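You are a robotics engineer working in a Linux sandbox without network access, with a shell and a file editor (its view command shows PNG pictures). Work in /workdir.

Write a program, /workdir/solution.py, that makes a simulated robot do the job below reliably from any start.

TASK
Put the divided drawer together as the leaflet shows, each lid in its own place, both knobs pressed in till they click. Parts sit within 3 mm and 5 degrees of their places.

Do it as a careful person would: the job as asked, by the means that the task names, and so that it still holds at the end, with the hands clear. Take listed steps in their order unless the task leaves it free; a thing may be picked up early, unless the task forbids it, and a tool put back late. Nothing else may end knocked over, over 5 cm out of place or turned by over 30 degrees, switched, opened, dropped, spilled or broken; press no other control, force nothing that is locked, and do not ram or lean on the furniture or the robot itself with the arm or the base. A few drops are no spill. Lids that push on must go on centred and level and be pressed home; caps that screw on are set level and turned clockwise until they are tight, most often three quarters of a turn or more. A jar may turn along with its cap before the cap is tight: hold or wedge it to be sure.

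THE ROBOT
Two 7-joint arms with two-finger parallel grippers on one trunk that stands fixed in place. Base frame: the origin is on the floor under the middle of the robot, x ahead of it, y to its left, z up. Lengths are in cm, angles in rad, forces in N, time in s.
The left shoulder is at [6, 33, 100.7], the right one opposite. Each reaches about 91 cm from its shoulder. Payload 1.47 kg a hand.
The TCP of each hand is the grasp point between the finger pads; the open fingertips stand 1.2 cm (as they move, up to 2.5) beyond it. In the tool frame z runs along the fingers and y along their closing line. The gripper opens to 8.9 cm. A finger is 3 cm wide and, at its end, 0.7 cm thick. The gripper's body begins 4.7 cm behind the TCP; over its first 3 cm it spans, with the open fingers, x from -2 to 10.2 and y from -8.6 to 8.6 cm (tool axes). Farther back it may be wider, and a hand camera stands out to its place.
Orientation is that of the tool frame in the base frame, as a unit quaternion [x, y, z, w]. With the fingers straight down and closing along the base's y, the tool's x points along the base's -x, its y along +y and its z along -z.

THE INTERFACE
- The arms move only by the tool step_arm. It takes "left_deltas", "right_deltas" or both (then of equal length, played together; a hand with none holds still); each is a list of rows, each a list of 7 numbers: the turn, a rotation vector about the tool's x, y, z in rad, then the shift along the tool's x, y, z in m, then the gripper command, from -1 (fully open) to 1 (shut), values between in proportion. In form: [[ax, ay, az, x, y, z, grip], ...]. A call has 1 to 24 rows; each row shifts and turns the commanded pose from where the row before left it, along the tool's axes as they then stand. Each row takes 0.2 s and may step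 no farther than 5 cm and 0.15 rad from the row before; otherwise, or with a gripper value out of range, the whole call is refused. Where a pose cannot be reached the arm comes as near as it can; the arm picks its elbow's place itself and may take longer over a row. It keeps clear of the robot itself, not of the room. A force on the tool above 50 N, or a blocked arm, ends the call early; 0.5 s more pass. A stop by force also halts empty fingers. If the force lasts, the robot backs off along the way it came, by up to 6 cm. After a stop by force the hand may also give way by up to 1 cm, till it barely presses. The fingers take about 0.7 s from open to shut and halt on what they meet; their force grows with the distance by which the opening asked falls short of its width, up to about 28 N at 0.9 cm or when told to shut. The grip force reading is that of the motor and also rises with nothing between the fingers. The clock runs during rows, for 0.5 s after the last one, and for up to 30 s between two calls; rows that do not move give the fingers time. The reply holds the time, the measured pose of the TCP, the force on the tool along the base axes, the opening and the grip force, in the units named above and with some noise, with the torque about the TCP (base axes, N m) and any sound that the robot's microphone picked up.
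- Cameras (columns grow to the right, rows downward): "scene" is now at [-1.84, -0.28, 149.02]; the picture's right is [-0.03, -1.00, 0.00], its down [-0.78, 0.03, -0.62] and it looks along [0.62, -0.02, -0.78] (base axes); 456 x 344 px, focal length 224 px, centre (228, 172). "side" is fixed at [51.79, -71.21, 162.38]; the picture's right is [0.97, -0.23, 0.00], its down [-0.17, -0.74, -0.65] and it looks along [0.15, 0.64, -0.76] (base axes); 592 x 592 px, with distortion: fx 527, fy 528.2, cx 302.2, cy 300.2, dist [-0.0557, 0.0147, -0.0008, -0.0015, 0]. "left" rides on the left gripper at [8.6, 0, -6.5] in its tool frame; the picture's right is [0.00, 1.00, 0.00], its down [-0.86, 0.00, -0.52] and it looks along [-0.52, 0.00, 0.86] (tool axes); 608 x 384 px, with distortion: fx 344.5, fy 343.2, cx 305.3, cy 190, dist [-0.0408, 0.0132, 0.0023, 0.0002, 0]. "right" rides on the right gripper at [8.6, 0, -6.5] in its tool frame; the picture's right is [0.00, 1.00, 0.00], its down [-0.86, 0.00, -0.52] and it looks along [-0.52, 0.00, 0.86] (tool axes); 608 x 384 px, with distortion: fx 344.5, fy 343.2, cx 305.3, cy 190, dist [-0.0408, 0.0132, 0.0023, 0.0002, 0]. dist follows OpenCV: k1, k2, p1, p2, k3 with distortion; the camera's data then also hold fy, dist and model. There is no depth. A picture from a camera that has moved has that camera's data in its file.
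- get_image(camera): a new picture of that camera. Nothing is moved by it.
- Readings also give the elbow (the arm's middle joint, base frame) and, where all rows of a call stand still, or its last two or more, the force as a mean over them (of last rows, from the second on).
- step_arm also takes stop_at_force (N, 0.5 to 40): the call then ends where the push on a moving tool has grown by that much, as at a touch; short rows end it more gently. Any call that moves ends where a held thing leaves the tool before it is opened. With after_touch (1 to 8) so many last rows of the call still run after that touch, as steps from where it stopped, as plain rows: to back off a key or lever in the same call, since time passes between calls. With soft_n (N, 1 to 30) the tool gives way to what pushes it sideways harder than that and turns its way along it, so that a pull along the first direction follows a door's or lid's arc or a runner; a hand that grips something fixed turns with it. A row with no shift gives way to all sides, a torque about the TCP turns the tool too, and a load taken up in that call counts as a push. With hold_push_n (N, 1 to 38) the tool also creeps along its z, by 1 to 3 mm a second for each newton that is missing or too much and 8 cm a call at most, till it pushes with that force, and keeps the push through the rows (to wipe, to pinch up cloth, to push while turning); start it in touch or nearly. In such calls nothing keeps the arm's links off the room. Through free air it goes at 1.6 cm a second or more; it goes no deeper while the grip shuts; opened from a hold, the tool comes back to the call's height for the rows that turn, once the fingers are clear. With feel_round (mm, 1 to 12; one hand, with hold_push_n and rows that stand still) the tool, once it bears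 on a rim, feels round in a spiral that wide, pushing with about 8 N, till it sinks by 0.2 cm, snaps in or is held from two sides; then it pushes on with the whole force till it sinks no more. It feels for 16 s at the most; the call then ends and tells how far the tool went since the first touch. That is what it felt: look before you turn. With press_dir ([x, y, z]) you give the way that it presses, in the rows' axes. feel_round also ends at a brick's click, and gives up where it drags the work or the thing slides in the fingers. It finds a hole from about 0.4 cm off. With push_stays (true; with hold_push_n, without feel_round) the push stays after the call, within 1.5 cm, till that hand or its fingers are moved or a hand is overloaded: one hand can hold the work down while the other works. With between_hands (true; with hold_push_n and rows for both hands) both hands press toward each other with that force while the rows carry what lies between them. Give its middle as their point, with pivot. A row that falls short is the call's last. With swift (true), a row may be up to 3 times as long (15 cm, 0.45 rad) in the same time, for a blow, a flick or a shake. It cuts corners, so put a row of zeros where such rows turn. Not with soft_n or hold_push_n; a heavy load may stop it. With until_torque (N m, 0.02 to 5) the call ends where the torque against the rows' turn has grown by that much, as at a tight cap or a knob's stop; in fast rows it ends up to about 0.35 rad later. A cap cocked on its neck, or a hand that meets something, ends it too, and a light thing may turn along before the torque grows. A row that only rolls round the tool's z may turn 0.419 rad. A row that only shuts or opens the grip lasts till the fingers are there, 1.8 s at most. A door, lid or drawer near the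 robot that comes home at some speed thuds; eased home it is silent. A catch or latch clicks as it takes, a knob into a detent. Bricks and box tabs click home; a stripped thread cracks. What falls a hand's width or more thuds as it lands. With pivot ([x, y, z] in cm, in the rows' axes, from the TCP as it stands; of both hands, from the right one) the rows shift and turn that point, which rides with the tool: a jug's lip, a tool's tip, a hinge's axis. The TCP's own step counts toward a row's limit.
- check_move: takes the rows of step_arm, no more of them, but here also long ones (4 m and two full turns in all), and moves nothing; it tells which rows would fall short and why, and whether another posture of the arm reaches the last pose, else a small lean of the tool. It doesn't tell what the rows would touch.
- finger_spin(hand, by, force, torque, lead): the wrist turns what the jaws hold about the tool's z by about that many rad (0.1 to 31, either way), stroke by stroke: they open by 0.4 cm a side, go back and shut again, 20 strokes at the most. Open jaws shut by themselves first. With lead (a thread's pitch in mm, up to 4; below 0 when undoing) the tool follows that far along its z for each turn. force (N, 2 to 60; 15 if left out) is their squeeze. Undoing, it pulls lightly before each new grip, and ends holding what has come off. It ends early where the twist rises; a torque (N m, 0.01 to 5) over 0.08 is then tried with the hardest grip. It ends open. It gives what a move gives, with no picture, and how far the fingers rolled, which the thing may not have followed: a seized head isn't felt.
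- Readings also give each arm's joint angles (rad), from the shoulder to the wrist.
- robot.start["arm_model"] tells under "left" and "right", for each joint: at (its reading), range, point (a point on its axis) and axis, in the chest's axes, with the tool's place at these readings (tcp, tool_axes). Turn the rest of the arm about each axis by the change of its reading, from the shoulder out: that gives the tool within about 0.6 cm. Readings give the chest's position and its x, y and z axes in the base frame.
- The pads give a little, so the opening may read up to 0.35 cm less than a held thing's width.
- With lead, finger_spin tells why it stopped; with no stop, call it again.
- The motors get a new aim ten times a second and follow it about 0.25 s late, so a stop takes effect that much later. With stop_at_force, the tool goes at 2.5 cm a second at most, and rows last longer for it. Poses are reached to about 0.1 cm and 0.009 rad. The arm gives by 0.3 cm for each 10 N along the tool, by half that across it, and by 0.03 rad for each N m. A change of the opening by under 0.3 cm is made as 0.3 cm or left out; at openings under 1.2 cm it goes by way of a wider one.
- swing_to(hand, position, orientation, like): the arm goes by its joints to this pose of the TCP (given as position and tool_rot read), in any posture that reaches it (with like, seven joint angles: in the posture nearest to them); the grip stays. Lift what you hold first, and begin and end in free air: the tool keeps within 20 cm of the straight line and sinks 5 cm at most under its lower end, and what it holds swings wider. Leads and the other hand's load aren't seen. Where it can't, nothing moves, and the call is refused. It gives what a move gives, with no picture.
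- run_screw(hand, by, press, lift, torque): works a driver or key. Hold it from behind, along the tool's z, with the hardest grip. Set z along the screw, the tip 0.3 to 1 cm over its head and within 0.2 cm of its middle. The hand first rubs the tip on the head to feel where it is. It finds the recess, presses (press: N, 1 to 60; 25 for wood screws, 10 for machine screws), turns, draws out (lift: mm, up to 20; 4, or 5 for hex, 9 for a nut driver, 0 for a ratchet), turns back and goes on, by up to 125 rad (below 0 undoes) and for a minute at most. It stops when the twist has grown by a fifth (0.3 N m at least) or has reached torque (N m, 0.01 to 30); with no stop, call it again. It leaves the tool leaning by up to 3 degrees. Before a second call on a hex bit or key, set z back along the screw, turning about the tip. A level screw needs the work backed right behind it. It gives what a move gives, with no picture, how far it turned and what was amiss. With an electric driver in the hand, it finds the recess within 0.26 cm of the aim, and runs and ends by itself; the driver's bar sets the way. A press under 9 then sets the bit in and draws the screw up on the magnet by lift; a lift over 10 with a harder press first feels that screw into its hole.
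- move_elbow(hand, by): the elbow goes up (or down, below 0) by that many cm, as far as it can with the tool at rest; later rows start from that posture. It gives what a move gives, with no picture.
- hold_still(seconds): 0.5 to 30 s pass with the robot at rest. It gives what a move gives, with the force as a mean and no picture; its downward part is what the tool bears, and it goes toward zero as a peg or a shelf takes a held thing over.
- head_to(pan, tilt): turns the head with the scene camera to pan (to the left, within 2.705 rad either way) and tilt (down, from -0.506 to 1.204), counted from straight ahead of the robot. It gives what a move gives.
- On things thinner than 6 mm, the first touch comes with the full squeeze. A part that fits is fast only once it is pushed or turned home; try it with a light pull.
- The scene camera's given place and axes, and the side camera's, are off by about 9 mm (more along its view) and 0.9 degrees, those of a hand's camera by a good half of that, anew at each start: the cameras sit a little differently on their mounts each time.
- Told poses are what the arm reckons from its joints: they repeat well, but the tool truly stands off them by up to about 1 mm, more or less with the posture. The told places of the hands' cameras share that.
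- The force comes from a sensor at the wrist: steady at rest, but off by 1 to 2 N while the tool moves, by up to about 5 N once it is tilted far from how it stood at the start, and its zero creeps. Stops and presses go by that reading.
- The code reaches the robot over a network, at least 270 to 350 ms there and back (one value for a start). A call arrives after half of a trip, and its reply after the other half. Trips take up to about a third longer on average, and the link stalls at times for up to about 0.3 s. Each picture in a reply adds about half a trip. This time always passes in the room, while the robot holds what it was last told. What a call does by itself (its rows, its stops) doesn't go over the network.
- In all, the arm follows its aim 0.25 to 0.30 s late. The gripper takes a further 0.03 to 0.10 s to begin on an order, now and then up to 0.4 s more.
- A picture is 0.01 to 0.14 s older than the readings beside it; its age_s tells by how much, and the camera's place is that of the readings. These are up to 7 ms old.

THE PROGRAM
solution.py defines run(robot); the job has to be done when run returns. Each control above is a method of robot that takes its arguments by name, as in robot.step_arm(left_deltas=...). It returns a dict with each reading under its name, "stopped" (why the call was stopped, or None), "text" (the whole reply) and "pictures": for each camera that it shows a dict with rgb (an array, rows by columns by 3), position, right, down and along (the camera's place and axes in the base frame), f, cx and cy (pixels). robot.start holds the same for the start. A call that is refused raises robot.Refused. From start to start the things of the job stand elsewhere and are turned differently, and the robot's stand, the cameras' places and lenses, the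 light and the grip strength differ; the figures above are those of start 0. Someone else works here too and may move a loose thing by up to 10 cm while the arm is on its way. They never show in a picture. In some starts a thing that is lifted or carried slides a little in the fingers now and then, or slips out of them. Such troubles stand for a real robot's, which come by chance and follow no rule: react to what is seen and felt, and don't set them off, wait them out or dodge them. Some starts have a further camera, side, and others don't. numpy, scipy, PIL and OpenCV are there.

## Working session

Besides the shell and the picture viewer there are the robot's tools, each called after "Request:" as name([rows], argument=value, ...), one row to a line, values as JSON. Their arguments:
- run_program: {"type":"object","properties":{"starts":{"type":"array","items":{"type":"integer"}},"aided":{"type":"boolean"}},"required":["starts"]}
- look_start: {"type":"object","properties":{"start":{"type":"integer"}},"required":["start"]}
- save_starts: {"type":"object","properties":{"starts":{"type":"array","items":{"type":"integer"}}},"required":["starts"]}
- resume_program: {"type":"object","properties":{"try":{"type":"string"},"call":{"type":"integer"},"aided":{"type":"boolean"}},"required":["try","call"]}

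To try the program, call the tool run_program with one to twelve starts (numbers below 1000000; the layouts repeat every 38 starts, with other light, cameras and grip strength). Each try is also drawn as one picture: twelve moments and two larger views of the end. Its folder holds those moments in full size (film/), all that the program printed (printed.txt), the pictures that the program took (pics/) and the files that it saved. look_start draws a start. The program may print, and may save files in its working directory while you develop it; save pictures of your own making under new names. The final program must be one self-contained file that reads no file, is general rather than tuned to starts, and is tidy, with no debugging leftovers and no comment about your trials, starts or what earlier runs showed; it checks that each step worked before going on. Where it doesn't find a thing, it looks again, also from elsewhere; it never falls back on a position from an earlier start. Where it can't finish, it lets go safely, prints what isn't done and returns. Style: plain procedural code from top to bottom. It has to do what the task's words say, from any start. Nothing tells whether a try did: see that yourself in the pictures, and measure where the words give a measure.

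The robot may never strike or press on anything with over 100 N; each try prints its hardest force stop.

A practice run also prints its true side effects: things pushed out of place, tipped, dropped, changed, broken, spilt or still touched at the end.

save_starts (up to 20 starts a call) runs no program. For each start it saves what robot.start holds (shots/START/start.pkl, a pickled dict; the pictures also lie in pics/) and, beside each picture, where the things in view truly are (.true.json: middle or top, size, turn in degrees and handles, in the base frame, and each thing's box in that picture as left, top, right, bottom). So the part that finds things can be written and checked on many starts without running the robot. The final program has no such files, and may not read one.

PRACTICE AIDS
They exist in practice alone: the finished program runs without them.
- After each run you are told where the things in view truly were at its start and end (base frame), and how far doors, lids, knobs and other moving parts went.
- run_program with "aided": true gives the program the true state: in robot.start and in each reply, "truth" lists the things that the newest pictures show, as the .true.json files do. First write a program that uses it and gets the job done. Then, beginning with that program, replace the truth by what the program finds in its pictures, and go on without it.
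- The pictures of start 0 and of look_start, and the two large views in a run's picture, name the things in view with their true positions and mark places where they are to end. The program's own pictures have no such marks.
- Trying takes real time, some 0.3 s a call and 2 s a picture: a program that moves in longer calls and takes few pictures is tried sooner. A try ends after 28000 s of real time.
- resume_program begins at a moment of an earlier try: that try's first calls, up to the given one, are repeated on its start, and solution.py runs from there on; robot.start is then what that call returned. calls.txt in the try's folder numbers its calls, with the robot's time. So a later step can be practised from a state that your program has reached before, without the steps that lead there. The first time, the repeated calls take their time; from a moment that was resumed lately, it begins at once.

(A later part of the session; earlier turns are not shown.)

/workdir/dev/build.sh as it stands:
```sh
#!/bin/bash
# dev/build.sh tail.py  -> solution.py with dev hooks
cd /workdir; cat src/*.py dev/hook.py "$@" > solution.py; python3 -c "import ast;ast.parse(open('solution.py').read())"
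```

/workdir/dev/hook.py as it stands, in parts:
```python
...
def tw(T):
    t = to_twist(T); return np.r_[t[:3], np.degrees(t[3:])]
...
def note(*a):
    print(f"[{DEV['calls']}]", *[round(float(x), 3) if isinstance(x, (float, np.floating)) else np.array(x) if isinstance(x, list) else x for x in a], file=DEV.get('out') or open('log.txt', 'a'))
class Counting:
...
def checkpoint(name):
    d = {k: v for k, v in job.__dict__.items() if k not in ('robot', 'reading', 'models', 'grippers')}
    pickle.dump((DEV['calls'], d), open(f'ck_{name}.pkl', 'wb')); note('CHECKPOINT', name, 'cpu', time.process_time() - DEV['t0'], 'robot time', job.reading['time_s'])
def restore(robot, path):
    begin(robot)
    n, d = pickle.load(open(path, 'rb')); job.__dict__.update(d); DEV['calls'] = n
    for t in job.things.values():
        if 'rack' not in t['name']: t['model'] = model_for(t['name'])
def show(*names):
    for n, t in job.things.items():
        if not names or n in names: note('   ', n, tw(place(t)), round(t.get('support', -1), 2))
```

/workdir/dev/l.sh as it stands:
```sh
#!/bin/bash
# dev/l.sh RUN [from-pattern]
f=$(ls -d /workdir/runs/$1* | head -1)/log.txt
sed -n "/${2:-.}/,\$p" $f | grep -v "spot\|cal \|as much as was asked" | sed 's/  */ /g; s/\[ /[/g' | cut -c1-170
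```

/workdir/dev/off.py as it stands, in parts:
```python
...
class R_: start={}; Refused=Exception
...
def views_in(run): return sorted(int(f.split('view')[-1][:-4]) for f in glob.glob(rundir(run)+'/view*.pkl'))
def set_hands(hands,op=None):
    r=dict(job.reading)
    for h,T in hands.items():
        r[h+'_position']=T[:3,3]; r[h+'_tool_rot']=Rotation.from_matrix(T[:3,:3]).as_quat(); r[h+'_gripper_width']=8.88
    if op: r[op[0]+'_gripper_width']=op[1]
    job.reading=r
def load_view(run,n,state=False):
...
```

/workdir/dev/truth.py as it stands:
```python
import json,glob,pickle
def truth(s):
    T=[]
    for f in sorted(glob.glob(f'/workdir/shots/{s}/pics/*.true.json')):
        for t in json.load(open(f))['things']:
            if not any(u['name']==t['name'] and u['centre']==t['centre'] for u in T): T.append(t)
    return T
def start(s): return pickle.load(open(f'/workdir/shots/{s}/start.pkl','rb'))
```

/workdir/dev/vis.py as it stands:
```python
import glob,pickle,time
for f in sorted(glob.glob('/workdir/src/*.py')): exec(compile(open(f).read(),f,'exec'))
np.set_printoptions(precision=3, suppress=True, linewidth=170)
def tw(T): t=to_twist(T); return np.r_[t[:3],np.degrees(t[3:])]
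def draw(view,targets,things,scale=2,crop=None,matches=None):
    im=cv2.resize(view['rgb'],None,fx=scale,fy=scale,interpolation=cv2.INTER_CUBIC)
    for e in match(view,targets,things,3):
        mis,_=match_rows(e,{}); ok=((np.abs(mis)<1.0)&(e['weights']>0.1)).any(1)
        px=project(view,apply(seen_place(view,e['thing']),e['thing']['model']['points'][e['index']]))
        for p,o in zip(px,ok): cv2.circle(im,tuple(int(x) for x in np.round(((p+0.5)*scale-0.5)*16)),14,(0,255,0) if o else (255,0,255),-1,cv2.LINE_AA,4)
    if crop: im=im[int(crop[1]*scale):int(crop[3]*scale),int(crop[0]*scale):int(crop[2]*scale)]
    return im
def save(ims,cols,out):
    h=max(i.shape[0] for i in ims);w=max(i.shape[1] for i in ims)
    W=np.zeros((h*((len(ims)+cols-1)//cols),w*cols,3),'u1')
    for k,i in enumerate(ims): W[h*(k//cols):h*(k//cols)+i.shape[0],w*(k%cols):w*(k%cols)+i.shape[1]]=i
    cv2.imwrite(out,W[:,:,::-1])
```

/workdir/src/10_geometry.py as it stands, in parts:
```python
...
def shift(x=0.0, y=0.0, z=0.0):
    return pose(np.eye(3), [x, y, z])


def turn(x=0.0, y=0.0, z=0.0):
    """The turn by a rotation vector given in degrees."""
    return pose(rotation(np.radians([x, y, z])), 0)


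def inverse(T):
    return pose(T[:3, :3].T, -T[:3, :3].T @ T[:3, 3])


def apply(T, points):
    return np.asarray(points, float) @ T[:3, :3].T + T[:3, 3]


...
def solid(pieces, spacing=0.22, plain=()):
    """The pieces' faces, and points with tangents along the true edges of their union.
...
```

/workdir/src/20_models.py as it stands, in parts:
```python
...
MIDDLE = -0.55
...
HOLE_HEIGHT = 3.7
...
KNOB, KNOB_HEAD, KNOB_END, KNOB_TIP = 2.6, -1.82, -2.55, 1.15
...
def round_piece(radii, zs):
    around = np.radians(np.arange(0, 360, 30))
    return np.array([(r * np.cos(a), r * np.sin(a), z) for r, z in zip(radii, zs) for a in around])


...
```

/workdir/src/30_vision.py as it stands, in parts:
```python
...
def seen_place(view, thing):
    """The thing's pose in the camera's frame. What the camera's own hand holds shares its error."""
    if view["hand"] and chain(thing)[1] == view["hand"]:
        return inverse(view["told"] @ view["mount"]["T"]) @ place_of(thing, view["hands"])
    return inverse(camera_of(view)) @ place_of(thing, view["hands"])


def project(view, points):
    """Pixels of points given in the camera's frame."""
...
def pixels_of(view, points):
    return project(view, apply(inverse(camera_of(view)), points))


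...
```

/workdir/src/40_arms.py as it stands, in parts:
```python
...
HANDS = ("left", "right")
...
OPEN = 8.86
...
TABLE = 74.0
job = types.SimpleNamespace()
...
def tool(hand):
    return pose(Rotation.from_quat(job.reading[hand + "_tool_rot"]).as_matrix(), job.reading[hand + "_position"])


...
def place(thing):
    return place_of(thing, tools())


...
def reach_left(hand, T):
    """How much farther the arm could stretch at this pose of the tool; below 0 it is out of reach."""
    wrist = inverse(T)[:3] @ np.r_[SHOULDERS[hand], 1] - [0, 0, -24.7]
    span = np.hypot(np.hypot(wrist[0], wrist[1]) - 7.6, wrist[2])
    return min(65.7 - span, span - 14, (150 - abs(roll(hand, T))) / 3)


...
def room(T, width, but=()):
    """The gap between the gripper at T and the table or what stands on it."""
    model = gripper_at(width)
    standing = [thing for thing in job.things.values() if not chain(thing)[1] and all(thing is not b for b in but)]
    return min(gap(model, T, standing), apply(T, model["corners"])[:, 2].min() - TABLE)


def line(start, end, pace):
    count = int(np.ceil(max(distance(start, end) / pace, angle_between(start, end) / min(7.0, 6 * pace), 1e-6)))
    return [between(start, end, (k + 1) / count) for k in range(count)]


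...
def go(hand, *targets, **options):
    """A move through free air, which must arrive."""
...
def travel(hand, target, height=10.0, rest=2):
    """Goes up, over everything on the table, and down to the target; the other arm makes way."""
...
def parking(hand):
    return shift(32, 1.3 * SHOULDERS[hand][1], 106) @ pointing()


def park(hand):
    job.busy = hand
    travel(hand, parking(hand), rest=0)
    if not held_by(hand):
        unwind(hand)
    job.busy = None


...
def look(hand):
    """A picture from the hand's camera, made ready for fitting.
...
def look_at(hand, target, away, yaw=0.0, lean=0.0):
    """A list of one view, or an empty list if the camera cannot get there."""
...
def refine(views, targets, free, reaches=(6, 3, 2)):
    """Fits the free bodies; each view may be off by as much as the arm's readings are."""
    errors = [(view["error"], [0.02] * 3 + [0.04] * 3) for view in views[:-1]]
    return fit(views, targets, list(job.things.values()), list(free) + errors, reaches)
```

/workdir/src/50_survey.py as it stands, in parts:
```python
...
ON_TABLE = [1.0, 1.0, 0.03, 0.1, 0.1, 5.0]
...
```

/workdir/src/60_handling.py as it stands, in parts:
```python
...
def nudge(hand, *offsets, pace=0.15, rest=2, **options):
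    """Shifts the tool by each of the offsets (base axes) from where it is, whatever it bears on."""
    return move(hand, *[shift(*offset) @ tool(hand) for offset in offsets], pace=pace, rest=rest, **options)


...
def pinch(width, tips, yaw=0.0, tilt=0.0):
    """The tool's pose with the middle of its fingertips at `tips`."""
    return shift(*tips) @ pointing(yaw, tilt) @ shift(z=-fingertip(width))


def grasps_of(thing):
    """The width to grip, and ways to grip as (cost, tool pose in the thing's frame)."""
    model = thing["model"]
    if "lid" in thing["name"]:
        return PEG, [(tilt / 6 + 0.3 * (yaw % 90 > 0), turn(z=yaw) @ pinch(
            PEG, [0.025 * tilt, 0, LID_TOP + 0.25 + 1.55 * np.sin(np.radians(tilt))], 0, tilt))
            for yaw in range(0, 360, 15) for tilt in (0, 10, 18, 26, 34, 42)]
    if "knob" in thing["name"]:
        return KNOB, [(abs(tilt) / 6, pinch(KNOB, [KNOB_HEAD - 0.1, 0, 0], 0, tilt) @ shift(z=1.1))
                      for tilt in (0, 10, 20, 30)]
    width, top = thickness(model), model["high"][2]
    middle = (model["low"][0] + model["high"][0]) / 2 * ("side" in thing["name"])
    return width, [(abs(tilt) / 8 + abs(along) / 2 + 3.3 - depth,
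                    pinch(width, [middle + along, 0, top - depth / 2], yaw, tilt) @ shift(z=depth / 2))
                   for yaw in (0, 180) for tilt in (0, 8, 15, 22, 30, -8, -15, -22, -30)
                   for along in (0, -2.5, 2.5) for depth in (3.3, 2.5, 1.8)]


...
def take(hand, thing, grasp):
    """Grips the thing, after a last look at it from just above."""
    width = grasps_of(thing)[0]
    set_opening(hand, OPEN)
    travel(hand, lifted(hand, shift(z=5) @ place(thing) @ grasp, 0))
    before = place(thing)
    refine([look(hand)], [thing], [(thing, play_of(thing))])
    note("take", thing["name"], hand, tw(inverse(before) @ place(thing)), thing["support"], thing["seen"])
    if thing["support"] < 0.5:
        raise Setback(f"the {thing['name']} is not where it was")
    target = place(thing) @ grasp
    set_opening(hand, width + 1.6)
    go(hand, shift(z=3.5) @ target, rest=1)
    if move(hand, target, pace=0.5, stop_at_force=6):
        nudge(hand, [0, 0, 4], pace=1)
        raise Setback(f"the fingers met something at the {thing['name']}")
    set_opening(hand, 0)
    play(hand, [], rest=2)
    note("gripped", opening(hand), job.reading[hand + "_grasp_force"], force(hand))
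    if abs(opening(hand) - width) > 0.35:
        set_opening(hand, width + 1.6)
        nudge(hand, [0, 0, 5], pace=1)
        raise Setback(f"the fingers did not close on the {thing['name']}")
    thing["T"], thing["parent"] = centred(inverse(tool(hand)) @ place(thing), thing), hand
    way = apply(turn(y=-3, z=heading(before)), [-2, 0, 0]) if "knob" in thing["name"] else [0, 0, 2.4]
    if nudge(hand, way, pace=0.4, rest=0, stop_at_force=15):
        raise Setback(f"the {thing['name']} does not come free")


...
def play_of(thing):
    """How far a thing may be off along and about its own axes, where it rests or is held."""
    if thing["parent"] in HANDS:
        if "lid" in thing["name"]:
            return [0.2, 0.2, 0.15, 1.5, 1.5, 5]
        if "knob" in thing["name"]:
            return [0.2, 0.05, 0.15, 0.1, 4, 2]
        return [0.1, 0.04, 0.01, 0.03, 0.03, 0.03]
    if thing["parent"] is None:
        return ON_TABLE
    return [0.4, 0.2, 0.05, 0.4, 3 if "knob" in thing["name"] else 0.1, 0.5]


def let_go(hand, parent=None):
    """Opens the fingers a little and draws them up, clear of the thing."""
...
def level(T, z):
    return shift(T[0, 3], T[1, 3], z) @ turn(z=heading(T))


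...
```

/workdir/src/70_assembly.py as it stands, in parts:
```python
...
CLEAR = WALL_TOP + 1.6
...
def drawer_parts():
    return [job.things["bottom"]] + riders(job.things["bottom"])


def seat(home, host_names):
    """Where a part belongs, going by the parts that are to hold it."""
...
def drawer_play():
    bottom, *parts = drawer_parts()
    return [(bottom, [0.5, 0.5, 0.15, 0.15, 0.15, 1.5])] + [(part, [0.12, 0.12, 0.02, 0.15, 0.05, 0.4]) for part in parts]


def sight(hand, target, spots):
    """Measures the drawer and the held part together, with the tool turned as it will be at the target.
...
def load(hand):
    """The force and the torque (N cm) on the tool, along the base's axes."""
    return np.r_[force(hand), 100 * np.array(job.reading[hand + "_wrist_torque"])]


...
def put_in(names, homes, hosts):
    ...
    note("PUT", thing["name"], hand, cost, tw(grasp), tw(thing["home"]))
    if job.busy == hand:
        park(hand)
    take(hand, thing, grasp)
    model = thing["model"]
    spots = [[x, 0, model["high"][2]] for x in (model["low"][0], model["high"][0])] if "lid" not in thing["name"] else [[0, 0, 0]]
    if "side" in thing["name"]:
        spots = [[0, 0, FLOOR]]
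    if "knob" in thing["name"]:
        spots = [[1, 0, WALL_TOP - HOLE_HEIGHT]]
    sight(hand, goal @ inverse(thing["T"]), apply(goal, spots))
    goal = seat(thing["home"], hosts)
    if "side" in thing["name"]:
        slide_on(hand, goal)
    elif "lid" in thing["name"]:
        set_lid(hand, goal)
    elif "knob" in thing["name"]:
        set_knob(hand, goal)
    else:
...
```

View /workdir/runs/018_start20/film.png

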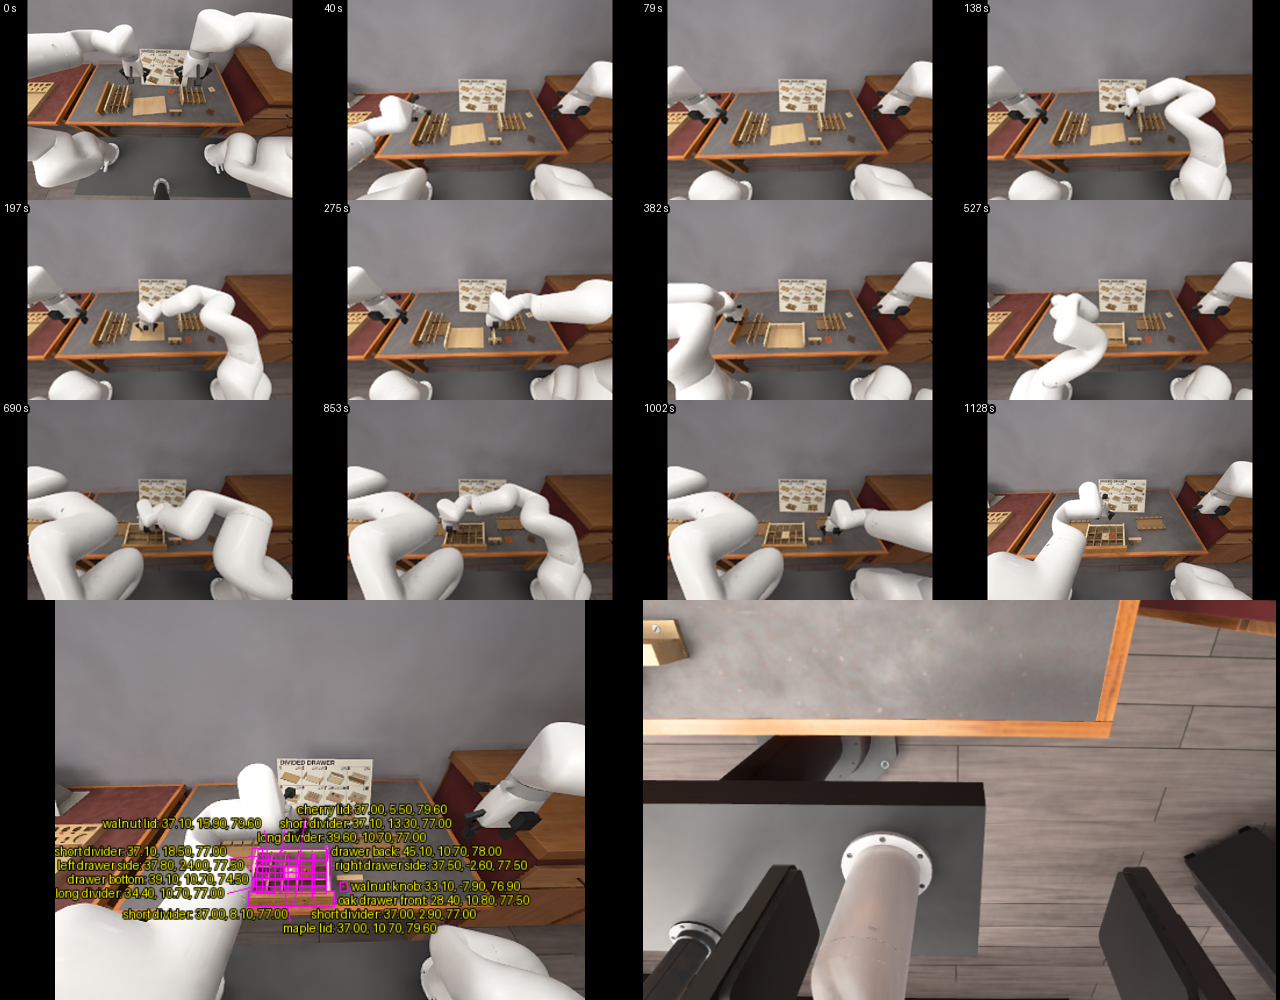

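```bash
cd /workdir; dev/l.sh 018 "PUT right knob" | grep "knob" | head -5; cat > /tmp/a.py <<'E'
exec(open('/workdir/dev/off.py').read())
print(views_in('018')[-6:])
ims=[]
for n,crop in ((487,(200,120,410,300)),(495,(200,120,410,300)),(506,(200,120,410,300))):
    v=load_view('018',n,True); T=list(job.things.values())
    ims.append(draw(v,[],T,2.4,crop)); ims.append(draw(v,T,T,2.4,crop))
save(ims[::2]+ims[1::2],3,'/workdir/v/a.png')
E
python3 /tmp/a.py
```

```text
[481] PUT right knob left 2.233 [-2.161 0. 1.364 179.315 -0. 15.688] [-9.85 -5.2 3.7 0. 0. 0. ]
[487] take right knob left [0.29 0.008 0.111 0.002 -3.005 -0.106] 0.585 53
[495] sight right knob [0.073 0.055 0.274 0. -1.07 3.52 ] 0.85 82
[499] knob [-1.172 0.094 -0.022 -0.064 -0.082 0.078] [0.1 0.19 -0.43 -3. -2. -1. ]
[500] knob [-0.922 0.088 -0.004 -0.064 -0.082 0.078] [0.08 0.29 -0.27 -4. -4. -1. ]
[473, 481, 487, 495, 506, 529]
```

View /workdir/v/a.png

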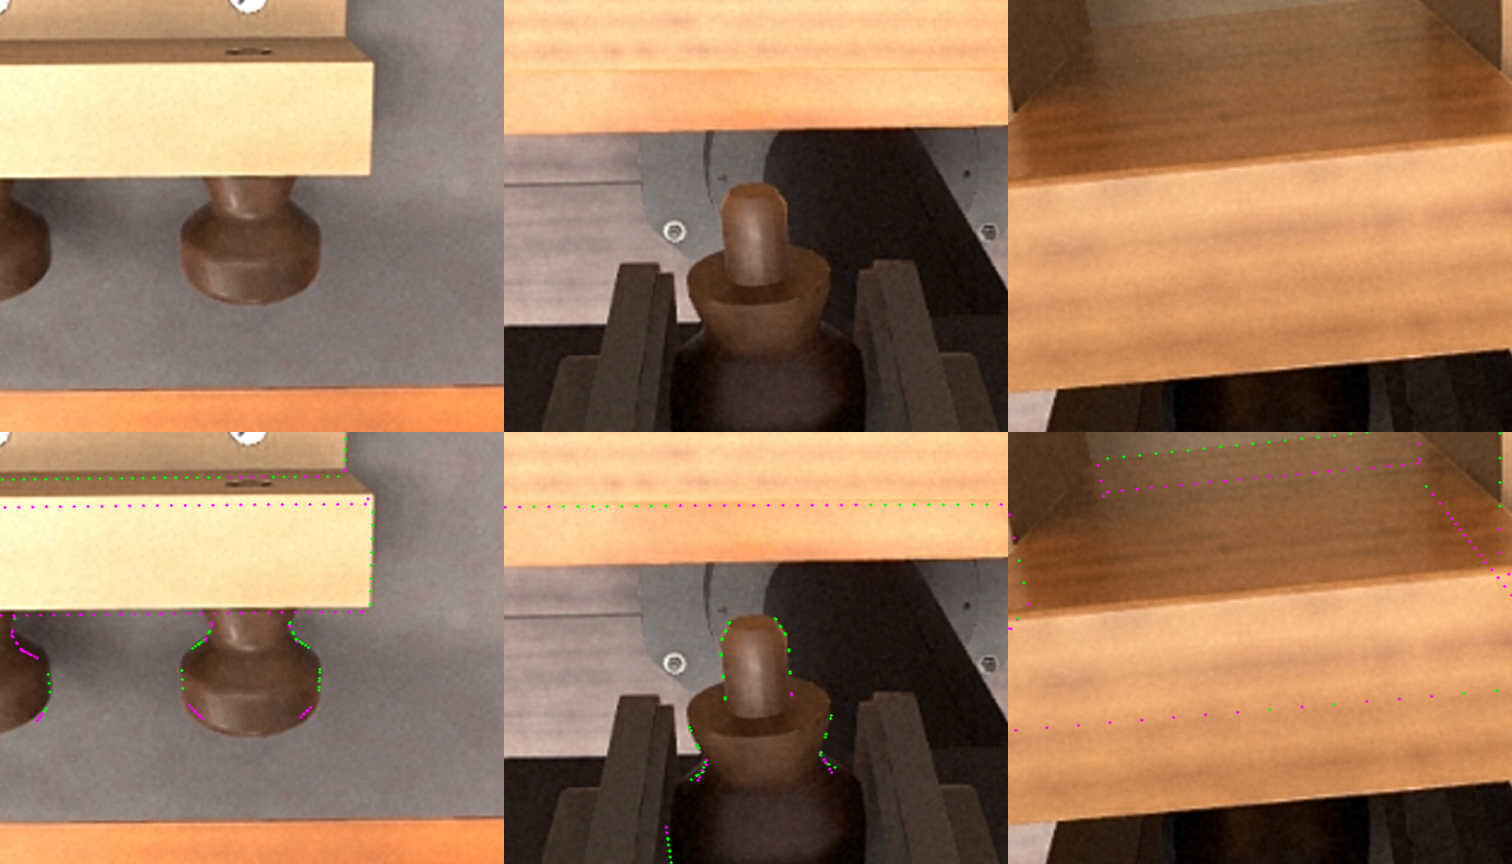

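```bash
cd /workdir; python3 - <<'E'
import sys; sys.path.insert(0,'dev')
from truth import *
for s in (20,0,3):
  for t in truth(s):
    if 'knob' in t['name'] or (s==20 and ('lid' in t['name'] or 'front' in t['name'])): print(s,t)
E
cat > /tmp/a.py <<'E'
exec(open('/workdir/dev/off.py').read())
v=load_view('018',487,True)
H=job.things['holder']; K=[job.things[n] for n in ('left knob','right knob')]
for k,y in zip(K,(2.6,-2.6)): k['T']=shift(-0.2,y,2.97)@turn(y=-6)
print(tw(H['T']))
refine([v],[H],[(H,[1,1,0.03,0.1,0.1,2])],(8,5,3,2)); print(tw(H['T']),H['support'],H['seen'])
T=list(job.things.values())
im=draw(v,T,T,3.5,(130,80,400,260))
refine([v],K,[(k,[0.3,0.1,0.03,0.01,3,1]) for k in K],(5,3,2))
for k in K: print(tw(k['T']),k['support'],k['seen'])
save([im,draw(v,T,T,3.5,(130,80,400,260))],2,'/workdir/v/a.png')
E
python3 /tmp/a.py; ls runs/006_start20/*.pkl
```

```text
20 {'name': 'oak drawer front', 'centre': [47.0, 47.0, 78.1], 'size': [29.8, 7.0, 1.8], 'yaw': 0.0, 'tilt': 90, 'foot_top_z': [74.6, 81.6], 'box': [563, 138, 614, 270]}
20 {'name': 'walnut lid', 'centre': [35.8, -38.1, 75.3], 'size': [5.1, 5.1, 2.6], 'yaw': 59.0, 'tilt': 0, 'foot_top_z': [74.0, 76.6]}
20 {'name': 'maple lid', 'centre': [58.4, -44.8, 75.3], 'size': [5.1, 5.1, 2.6], 'yaw': -165.0, 'tilt': 0, 'foot_top_z': [74.0, 76.6]}
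20 {'name': 'cherry lid', 'centre': [56.1, -8.4, 75.3], 'size': [5.1, 5.1, 2.6], 'yaw': 150.0, 'tilt': 0, 'foot_top_z': [74.0, 76.6], 'box': [72, 169, 126, 220]}
20 {'name': 'walnut knob', 'centre': [33.1, -7.9, 76.9], 'size': [2.6, 2.6, 3.7], 'yaw': -90.0, 'tilt': 96, 'foot_top_z': [75.3, 78.4]}
20 {'name': 'walnut knob', 'centre': [33.1, -13.1, 76.9], 'size': [2.6, 2.6, 3.7], 'yaw': -90.0, 'tilt': 96, 'foot_top_z': [75.3, 78.4]}
0 {'name': 'walnut knob', 'centre': [58.1, -7.9, 76.9], 'size': [2.6, 2.6, 3.7], 'yaw': -90.0, 'tilt': 96, 'foot_top_z': [75.3, 78.4]}
0 {'name': 'walnut knob', 'centre': [58.1, -13.1, 76.9], 'size': [2.6, 2.6, 3.7], 'yaw': -90.0, 'tilt': 96, 'foot_top_z': [75.3, 78.4]}
3 {'name': 'walnut knob', 'centre': [53.1, 2.1, 76.9], 'size': [2.6, 2.6, 3.7], 'yaw': -90.0, 'tilt': 96, 'foot_top_z': [75.3, 78.4]}
3 {'name': 'walnut knob', 'centre': [53.1, -3.1, 76.9], 'size': [2.6, 2.6, 3.7], 'yaw': -90.0, 'tilt': 96, 'foot_top_z': [75.3, 78.4]}
[ 34.003 -10.618  74.019   0.038  -0.078  -0.028]
[ 34.142 -10.629  74.021   0.007  -0.093  -0.037] 0.9397590361445783 249
[-0.068  2.662  2.995 -0.012 -8.12   0.193] 0.6078431372549019 51
[-0.014 -2.614  3.001  0.062 -6.417 -0.945] 0.5614035087719298 57
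runs/006_start20/b1.pkl
runs/006_start20/b2.pkl
runs/006_start20/back_end.pkl
runs/006_start20/back_grasp.pkl
runs/006_start20/back_held.pkl
runs/006_start20/back_in.pkl
runs/006_start20/front_grasp.pkl
runs/006_start20/front_held.pkl
runs/006_start20/front_in.pkl
runs/006_start20/front_out.pkl
runs/006_start20/front_under.pkl
runs/006_start20/knob_end.pkl
runs/006_start20/knob_grasp.pkl
runs/006_start20/knob_held.pkl
runs/006_start20/lid_grasp.pkl
runs/006_start20/lid_held.pkl
runs/006_start20/lid_side.pkl
runs/006_start20/long_end.pkl
runs/006_start20/long_grasp.pkl
runs/006_start20/long_held.pkl
runs/006_start20/long_in.pkl
runs/006_start20/short_end.pkl
runs/006_start20/short_grasp.pkl
runs/006_start20/short_held.pkl
runs/006_start20/short_in.pkl
runs/006_start20/side_end_rear.pkl
runs/006_start20/side_end_tail.pkl
runs/006_start20/side_grasp.pkl
runs/006_start20/side_held.pkl
runs/006_start20/side_in_rear.pkl
runs/006_start20/side_in_tail.pkl
runs/006_start20/side_under_rear.pkl
runs/006_start20/side_under_tail.pkl
```

View /workdir/v/a.png

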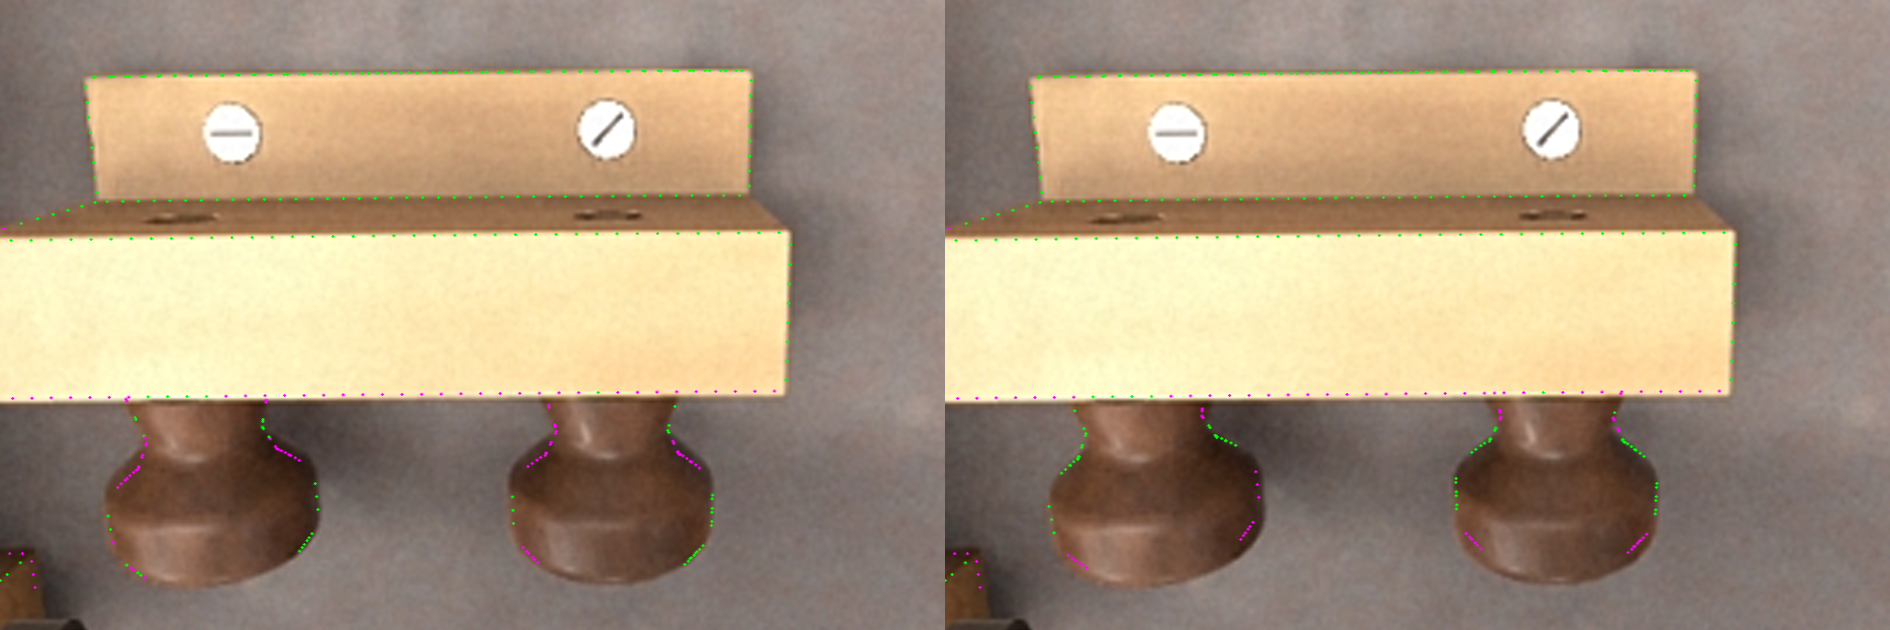

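```bash
cd /workdir; cat > /tmp/a.py <<'E'
exec(open('/workdir/dev/off.py').read())
restore(R_(),'/workdir/runs/018_start20/ck_s12.pkl')
set_hands({h:parking(h) for h in HANDS})
for n in ('left knob','right knob'):
    k=job.things[n]
    for c,g in grasps_of(k)[1]:
        goal=seat(shift(MIDDLE-9.3,5.2,3.7),['front'])
        print(n,c,[round(room(place(k)@g,2.6+w,[k]),2) for w in (1.6,1.0,0.6)], round(room(goal@g,3.4,[k]),2),[round(reach_left(h,T@g),1) for h in HANDS for T in (place(k),goal)])
show()
E
python3 /tmp/a.py
```

```text
left knob 0.0 [np.float64(-0.84), np.float64(-0.68), np.float64(-0.53)] -0.08 [np.float64(25.5), np.float64(5.4), np.float64(12.5), np.float64(19.8)]
left knob 1.6666666666666667 [np.float64(-0.98), np.float64(-0.89), np.float64(-0.75)] 0.21 [np.float64(23.5), np.float64(1.9), np.float64(9.7), np.float64(21.4)]
left knob 3.3333333333333335 [np.float64(-1.26), np.float64(-1.11), np.float64(-0.95)] 0.1 [np.float64(22.0), np.float64(-0.9), np.float64(7.5), np.float64(22.6)]
left knob 5.0 [np.float64(-1.49), np.float64(-1.33), np.float64(-1.17)] 0.05 [np.float64(21.0), np.float64(-2.8), np.float64(6.2), np.float64(22.7)]
right knob 0.0 [np.float64(0.46), np.float64(0.46), np.float64(0.43)] -0.08 [np.float64(21.6), np.float64(5.4), np.float64(8.9), np.float64(19.8)]
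right knob 1.6666666666666667 [np.float64(0.34), np.float64(0.33), np.float64(0.32)] 0.21 [np.float64(23.4), np.float64(1.9), np.float64(5.7), np.float64(21.4)]
right knob 3.3333333333333335 [np.float64(0.28), np.float64(0.24), np.float64(0.21)] 0.1 [np.float64(24.8), np.float64(-0.9), np.float64(3.3), np.float64(22.6)]
right knob 5.0 [np.float64(0.21), np.float64(0.18), np.float64(0.18)] 0.05 [np.float64(24.3), np.float64(-2.8), np.float64(1.8), np.float64(22.7)]
[481]     left rack [47.023 37.897 73.959 -0.101 -0.006  0.073] -1
[481]     left side [38.356 23.983 73.999 -0.18  -0.382 -0.727] 0.83
[481]     long divider 1 [ 35.519  10.82   75.03    0.152  -0.445 -90.95 ] 0.89
[481]     long divider 2 [ 40.75   10.72   75.052   0.091  -0.37  -90.992] 0.86
[481]     back [46.206 10.709 75.102 -0.5   -0.249 89.006] 0.8
[481]     front [ 29.681  10.807  73.986   0.098  -0.376 -90.88 ] 0.86
[481]     right rack [ 49.977 -25.524  74.018  -0.047  -0.021   0.188] -1
[481]     right side [37.893 -2.517 74.091 -0.091 -0.376 -0.74 ] 0.82
[481]     short divider 1 [38.012  2.944 75.066 -0.18  -0.375 -0.49 ] 0.92
[481]     short divider 2 [38.08   8.17  75.051 -0.198 -0.375 -0.373] 0.92
[481]     short divider 3 [38.154 13.315 75.034 -0.326 -0.375 -0.57 ] 0.95
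[481]     short divider 4 [38.218 18.531 75.019 -0.251 -0.376 -0.559] 0.94
[481]     leaflet [62.021 -1.824 76.558  0.147  0.329 -1.016] -1
[481]     holder [ 34.003 -10.618  74.019   0.038  -0.078  -0.028] 0.88
[481]     bottom [38.674 10.741 74.047 -0.181 -0.377 -0.688] 0.89
[481]     left knob [33.8   -8.02  76.99   0.036 -6.078 -0.03 ] -1
[481]     right knob [ 33.797 -13.22   76.987   0.036  -6.078  -0.03 ] -1
[481]     walnut lid [ 38.204  15.925  78.337  -0.588   0.247 179.379] 0.89
[481]     maple lid [37.978 10.794 78.331 -0.43  -0.151 89.252] 0.95
[481]     cherry lid [37.945  5.745 78.492 -1.439 -0.123 89.842] 0.82
```

```bash
cd /workdir; python3 - <<'E'
p='src/60_handling.py'; s=open(p).read()
s=s.replace('''        return KNOB, [(abs(tilt) / 6, pinch(KNOB, [KNOB_HEAD - 0.1, 0, 0], 0, tilt) @ shift(z=1.1))
                      for tilt in (0, 10, 20, 30)]''','''        return KNOB, [(tilt / 6 + abs(lean) / 20, turn(x=lean) @ pinch(KNOB, [KNOB_HEAD - 0.1, 0, 0], 0, tilt) @ shift(z=1.1))
                      for tilt in (6, 12, 20, 28) for lean in (0, 15, 30, -15)]''')
s=s.replace('''    refine([look(hand)], [thing], [(thing, play_of(thing))])
''','''    stand = [thing["parent"]] if "knob" in thing["name"] else []
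    refine([look(hand)], [thing] + stand, [(free, play_of(free)) for free in [thing] + stand], (8, 5, 3, 2))
''')
s=s.replace('''    return [0.4, 0.2, 0.05, 0.4, 3 if "knob" in thing["name"] else 0.1, 0.5]''','''    if "knob" in thing["name"]:
        return [0.02, 0.02, 0.01, 0.01, 0.3, 0.3]
    return [0.4, 0.2, 0.05, 0.4, 0.1, 0.5]''')
open(p,'w').write(s)
p='src/70_assembly.py'; s=open(p).read()
s=s.replace('''    bottom, *parts = drawer_parts()
''','''    bottom, *parts = drawer_parts()
    bottom["rest"] = level(bottom["T"], TABLE)
''')
open(p,'w').write(s)
E
cat > dev/r7.py <<'E'
def run(robot):
    restore(Counting(robot), '/workdir/runs/018_start20/ck_s12.pkl')
    try:
        knob = job.things['right knob']; holder = job.things['holder']; bottom = job.things['bottom']
        c = apply(place(knob), [-1, 0, 0])
        park('right')
        for away, yaw, lean in ((17, 0, 0), (17, 0, 22), (17, -90, -5)):
            for v in look_at('right', c, away, yaw, lean):
                refine([v], [holder], [(holder, ON_TABLE)], (8, 5, 3, 2)); note('holder', tw(holder['T']), holder['support'])
        park('right')
        knob['home'] = shift(MIDDLE - 9.3, -5.2, HOLE_HEIGHT)
        grasp = pinch(KNOB, [KNOB_HEAD - 0.1, 0, 0], 0, 12) @ shift(z=1.1)
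        take('right', knob, grasp)
        note('in hand', tw(knob['T']))
        park('right')
        goal = seat(knob['home'], ['front'])
        block = seat(shift(MIDDLE + 8.6, -5.2, 0), ['back']) @ pinch(OPEN, [1.55 + 0.2, 0, 3.5])
        travel('left', shift(x=1) @ block); go('left', block, pace=0.3, rest=3)
        job.busy = None
        sight('right', goal @ inverse(knob['T']), apply(goal, [[1, 0, 3.3]]))
        note('in hand', tw(knob['T']))
        goal = seat(knob['home'], ['front'])
        target, inward = goal @ inverse(knob["T"]), goal[:3, 0]
        travel('right', shift(*(-1.9 * inward)) @ target, CLEAR, rest=3)
        go('right', shift(*(-1.4 * inward)) @ target, pace=0.2, rest=3)
        checkpoint('knob')
        free, free2 = load('right'), load('left')
        for _ in range(16):
            nudge('right', 0.2 * inward, rest=3)
            push = load('right') - free
            note("  knob", tw(inverse(goal) @ place(knob)), push, 'L', (load('left') - free2)[:3], tool('left')[:3, 3])
            if 'heard' in job.reading['text']: note(job.reading['text'], list(job.reading))
            if abs(push[0]) > 22: break
        look('right')
        nudge('right', -0.3 * inward, rest=3); note("  back", tw(inverse(goal) @ place(knob)), load('right') - free)
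        let_go('right', bottom)
        nudge('left', [1, 0, 0]); nudge('left', [0, 0, 6], pace=1)
        park('left')
        for away, yaw, lean in ((17, 0, 0), (17, 0, 22)):
            look_at('right', goal[:3, 3], away, yaw, lean)
        park('right')
    except Setback as e:
        note('SETBACK', e); print('setback', e)
E
dev/build.sh dev/r7.py
```

```text
(no output)
```

Request:
resume_program(try="018_start20", call=481)

```text
start 20: the program ran to its end; ended at 1076 s after 17 calls; force stops 0; side effects: none; picture: runs/019_start20/film.png
truly, at the start (base frame, cm): drawer bottom middle [41.6, 9.8, 74.5], turned 96.0 degrees; left drawer side middle [47.7, 28.5, 78.1], turned -90.0 degrees; right drawer side middle [50.7, -16.5, 78.1], turned -90.0 degrees; drawer back middle [47.0, 42.0, 77.6], turned 0.0 degrees; oak drawer front middle [47.0, 47.0, 78.1], turned 0.0 degrees; long divider middle [47.0, 37.5, 76.6], turned 0.0 degrees; long divider middle [47.0, 33.0, 76.6], turned 0.0 degrees; short divider middle [50.0, -21.0, 76.6], turned 0.0 degrees; short divider middle [50.0, -25.5, 76.6], turned 0.0 degrees; short divider middle [50.0, -30.0, 76.6], turned 0.0 degrees; short divider middle [50.0, -34.5, 76.6], turned 0.0 degrees; walnut lid middle [35.8, -38.1, 75.3], turned 59.0 degrees; maple lid middle [58.4, -44.8, 75.3], turned -165.0 degrees; cherry lid middle [56.1, -8.4, 75.3], turned 150.0 degrees; walnut knob middle [33.1, -7.9, 76.9], turned -90.0 degrees; walnut knob middle [33.1, -13.1, 76.9], turned -90.0 degrees
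truly, at the end (base frame, cm): drawer bottom middle [38.7, 10.8, 74.5], turned 89.0 degrees; left drawer side middle [39.1, 24.0, 77.5], turned -91.0 degrees; right drawer side middle [38.6, -2.5, 77.5], turned -91.0 degrees; drawer back middle [46.2, 10.7, 78.0], turned -91.0 degrees; oak drawer front middle [29.7, 10.8, 77.5], turned -91.0 degrees; long divider middle [40.8, 10.7, 77.0], turned -91.0 degrees; long divider middle [35.6, 10.8, 77.0], turned -91.0 degrees; short divider middle [38.0, 3.0, 77.0], turned -1.0 degrees; short divider middle [38.1, 8.2, 77.0], turned 0.0 degrees; short divider middle [38.2, 13.3, 77.0], turned -1.0 degrees; short divider middle [38.3, 18.6, 77.0], turned -1.0 degrees; walnut lid middle [38.2, 16.0, 79.6], turned 179.0 degrees; maple lid middle [38.1, 10.8, 79.6], turned -91.0 degrees; cherry lid middle [38.1, 5.6, 79.6], turned 180.0 degrees; walnut knob middle [33.1, -7.9, 76.9], turned -90.0 degrees; walnut knob middle [33.1, -13.1, 76.9], turned -90.0 degrees
setback the right knob is not where it was
```

```bash
cd /workdir; dev/l.sh 019; cat > /tmp/a.py <<'E'
exec(open('/workdir/dev/off.py').read())
ns=views_in('019'); print(ns)
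ims=[]
for n in ns:
    v=load_view('019',n,True); T=list(job.things.values())
    c=pixels_of(v,apply(place(job.things['right knob']),[[-1,0,0]]))[0]
    ims.append(draw(v,T,T,3.5,(max(0,c[0]-65),max(0,c[1]-65),c[0]+65,c[1]+65)))
save(ims,4,'/workdir/v/a.png')
E
python3 /tmp/a.py
```

```text
[486] holder [34.01 -10.506 74.098 0.017 -0.205 0.027] 0.894
[489] holder [33.982 -10.503 74.076 0.001 -0.353 0.077] 0.756
[492] holder [34.013 -10.546 74.116 -0.016 -0.282 -0.105] 0.91
[498] take right knob right [0.086 0.047 -0.014 -0.039 -0.128 0.318] 0.444 54
[498] SETBACK the right knob is not where it was
[486, 489, 492, 498]
```

View /workdir/v/a.png

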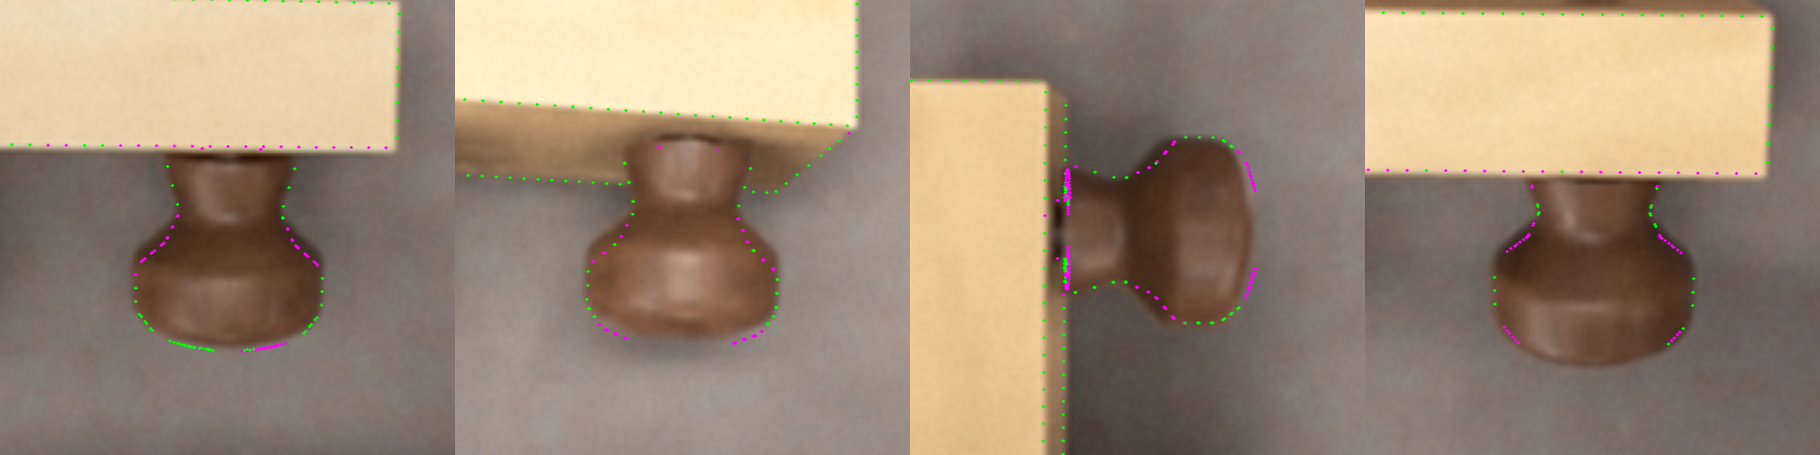

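```bash
cd /workdir; cat > /tmp/a.py <<'E'
exec(open('/workdir/dev/off.py').read())
import inspect as I, copy
src=open('/workdir/src/20_models.py').read()
def km(profile):
    profile=np.array(profile)
    pairs = list(zip(profile, profile[1:]))
    model = solid([], plain=[apply(turn(y=90), round_piece((a[1], b[1]), (a[0], b[0]))) for a, b in pairs])
    ring = np.radians(np.arange(0, 360, 5)); ring = np.c_[np.ones(len(ring)), np.cos(ring), np.sin(ring)]
    rings = [(a + share * (b - a), (b - a) / np.linalg.norm(b - a)) for a, b in pairs for share in (0.15, 0.5, 0.85)]
    model["points"] = np.vstack([ring * [x, r, r] for (x, r), _ in rings])
    model["normals"] = np.vstack([ring * [-dr, dx, dx] for _, (dx, dr) in rings])
    model["edges"] = np.arange(len(model["points"])) // (3 * len(ring))
    return model
# rectify each view on the knob's axial plane facing the camera
ims=[]
for run,n in (('019',486),('019',492),('019',489),('018',495)):
    v=load_view(run,n,True); k=job.things['right knob']; T=seen_place(v,k)
    ray=apply(T,[-1,0,0]); side=np.cross(T[:3,0],ray); side/=np.linalg.norm(side)
    print(n,'angle of ray to axis',np.degrees(np.arccos(ray@T[:3,0]/np.linalg.norm(ray))))
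    xs,ys=np.meshgrid(np.linspace(-3,1.5,720),np.linspace(-1.6,1.6,512))
    P=T[:3,3]+xs[...,None]*T[:3,0]+ys[...,None]*side
    im=cv2.remap(v['rgb'],project(v,P).astype('f4'),None,cv2.INTER_CUBIC)
    im=np.clip(255*(im/255.)**0.6,0,255).astype('u1')
    for x in np.arange(-3,1.6,0.5): cv2.line(im,(int((x+3)*160),0),(int((x+3)*160),512),(0,255,255) if x else (255,0,0),1)
    for y in (-1.3,-0.9,-0.7,-0.4,0.4,0.7,0.9,1.3): cv2.line(im,(0,int((y+1.6)*160)),(720,int((y+1.6)*160)),(0,255,0),1)
    ims.append(im)
save(ims,2,'/workdir/v/a.png')
E
python3 /tmp/a.py
```

```text
486 angle of ray to axis 101.12998784549632
492 angle of ray to axis 96.3401380504028
489 angle of ray to axis 86.1878318005239
495 angle of ray to axis 124.4299258371508
```

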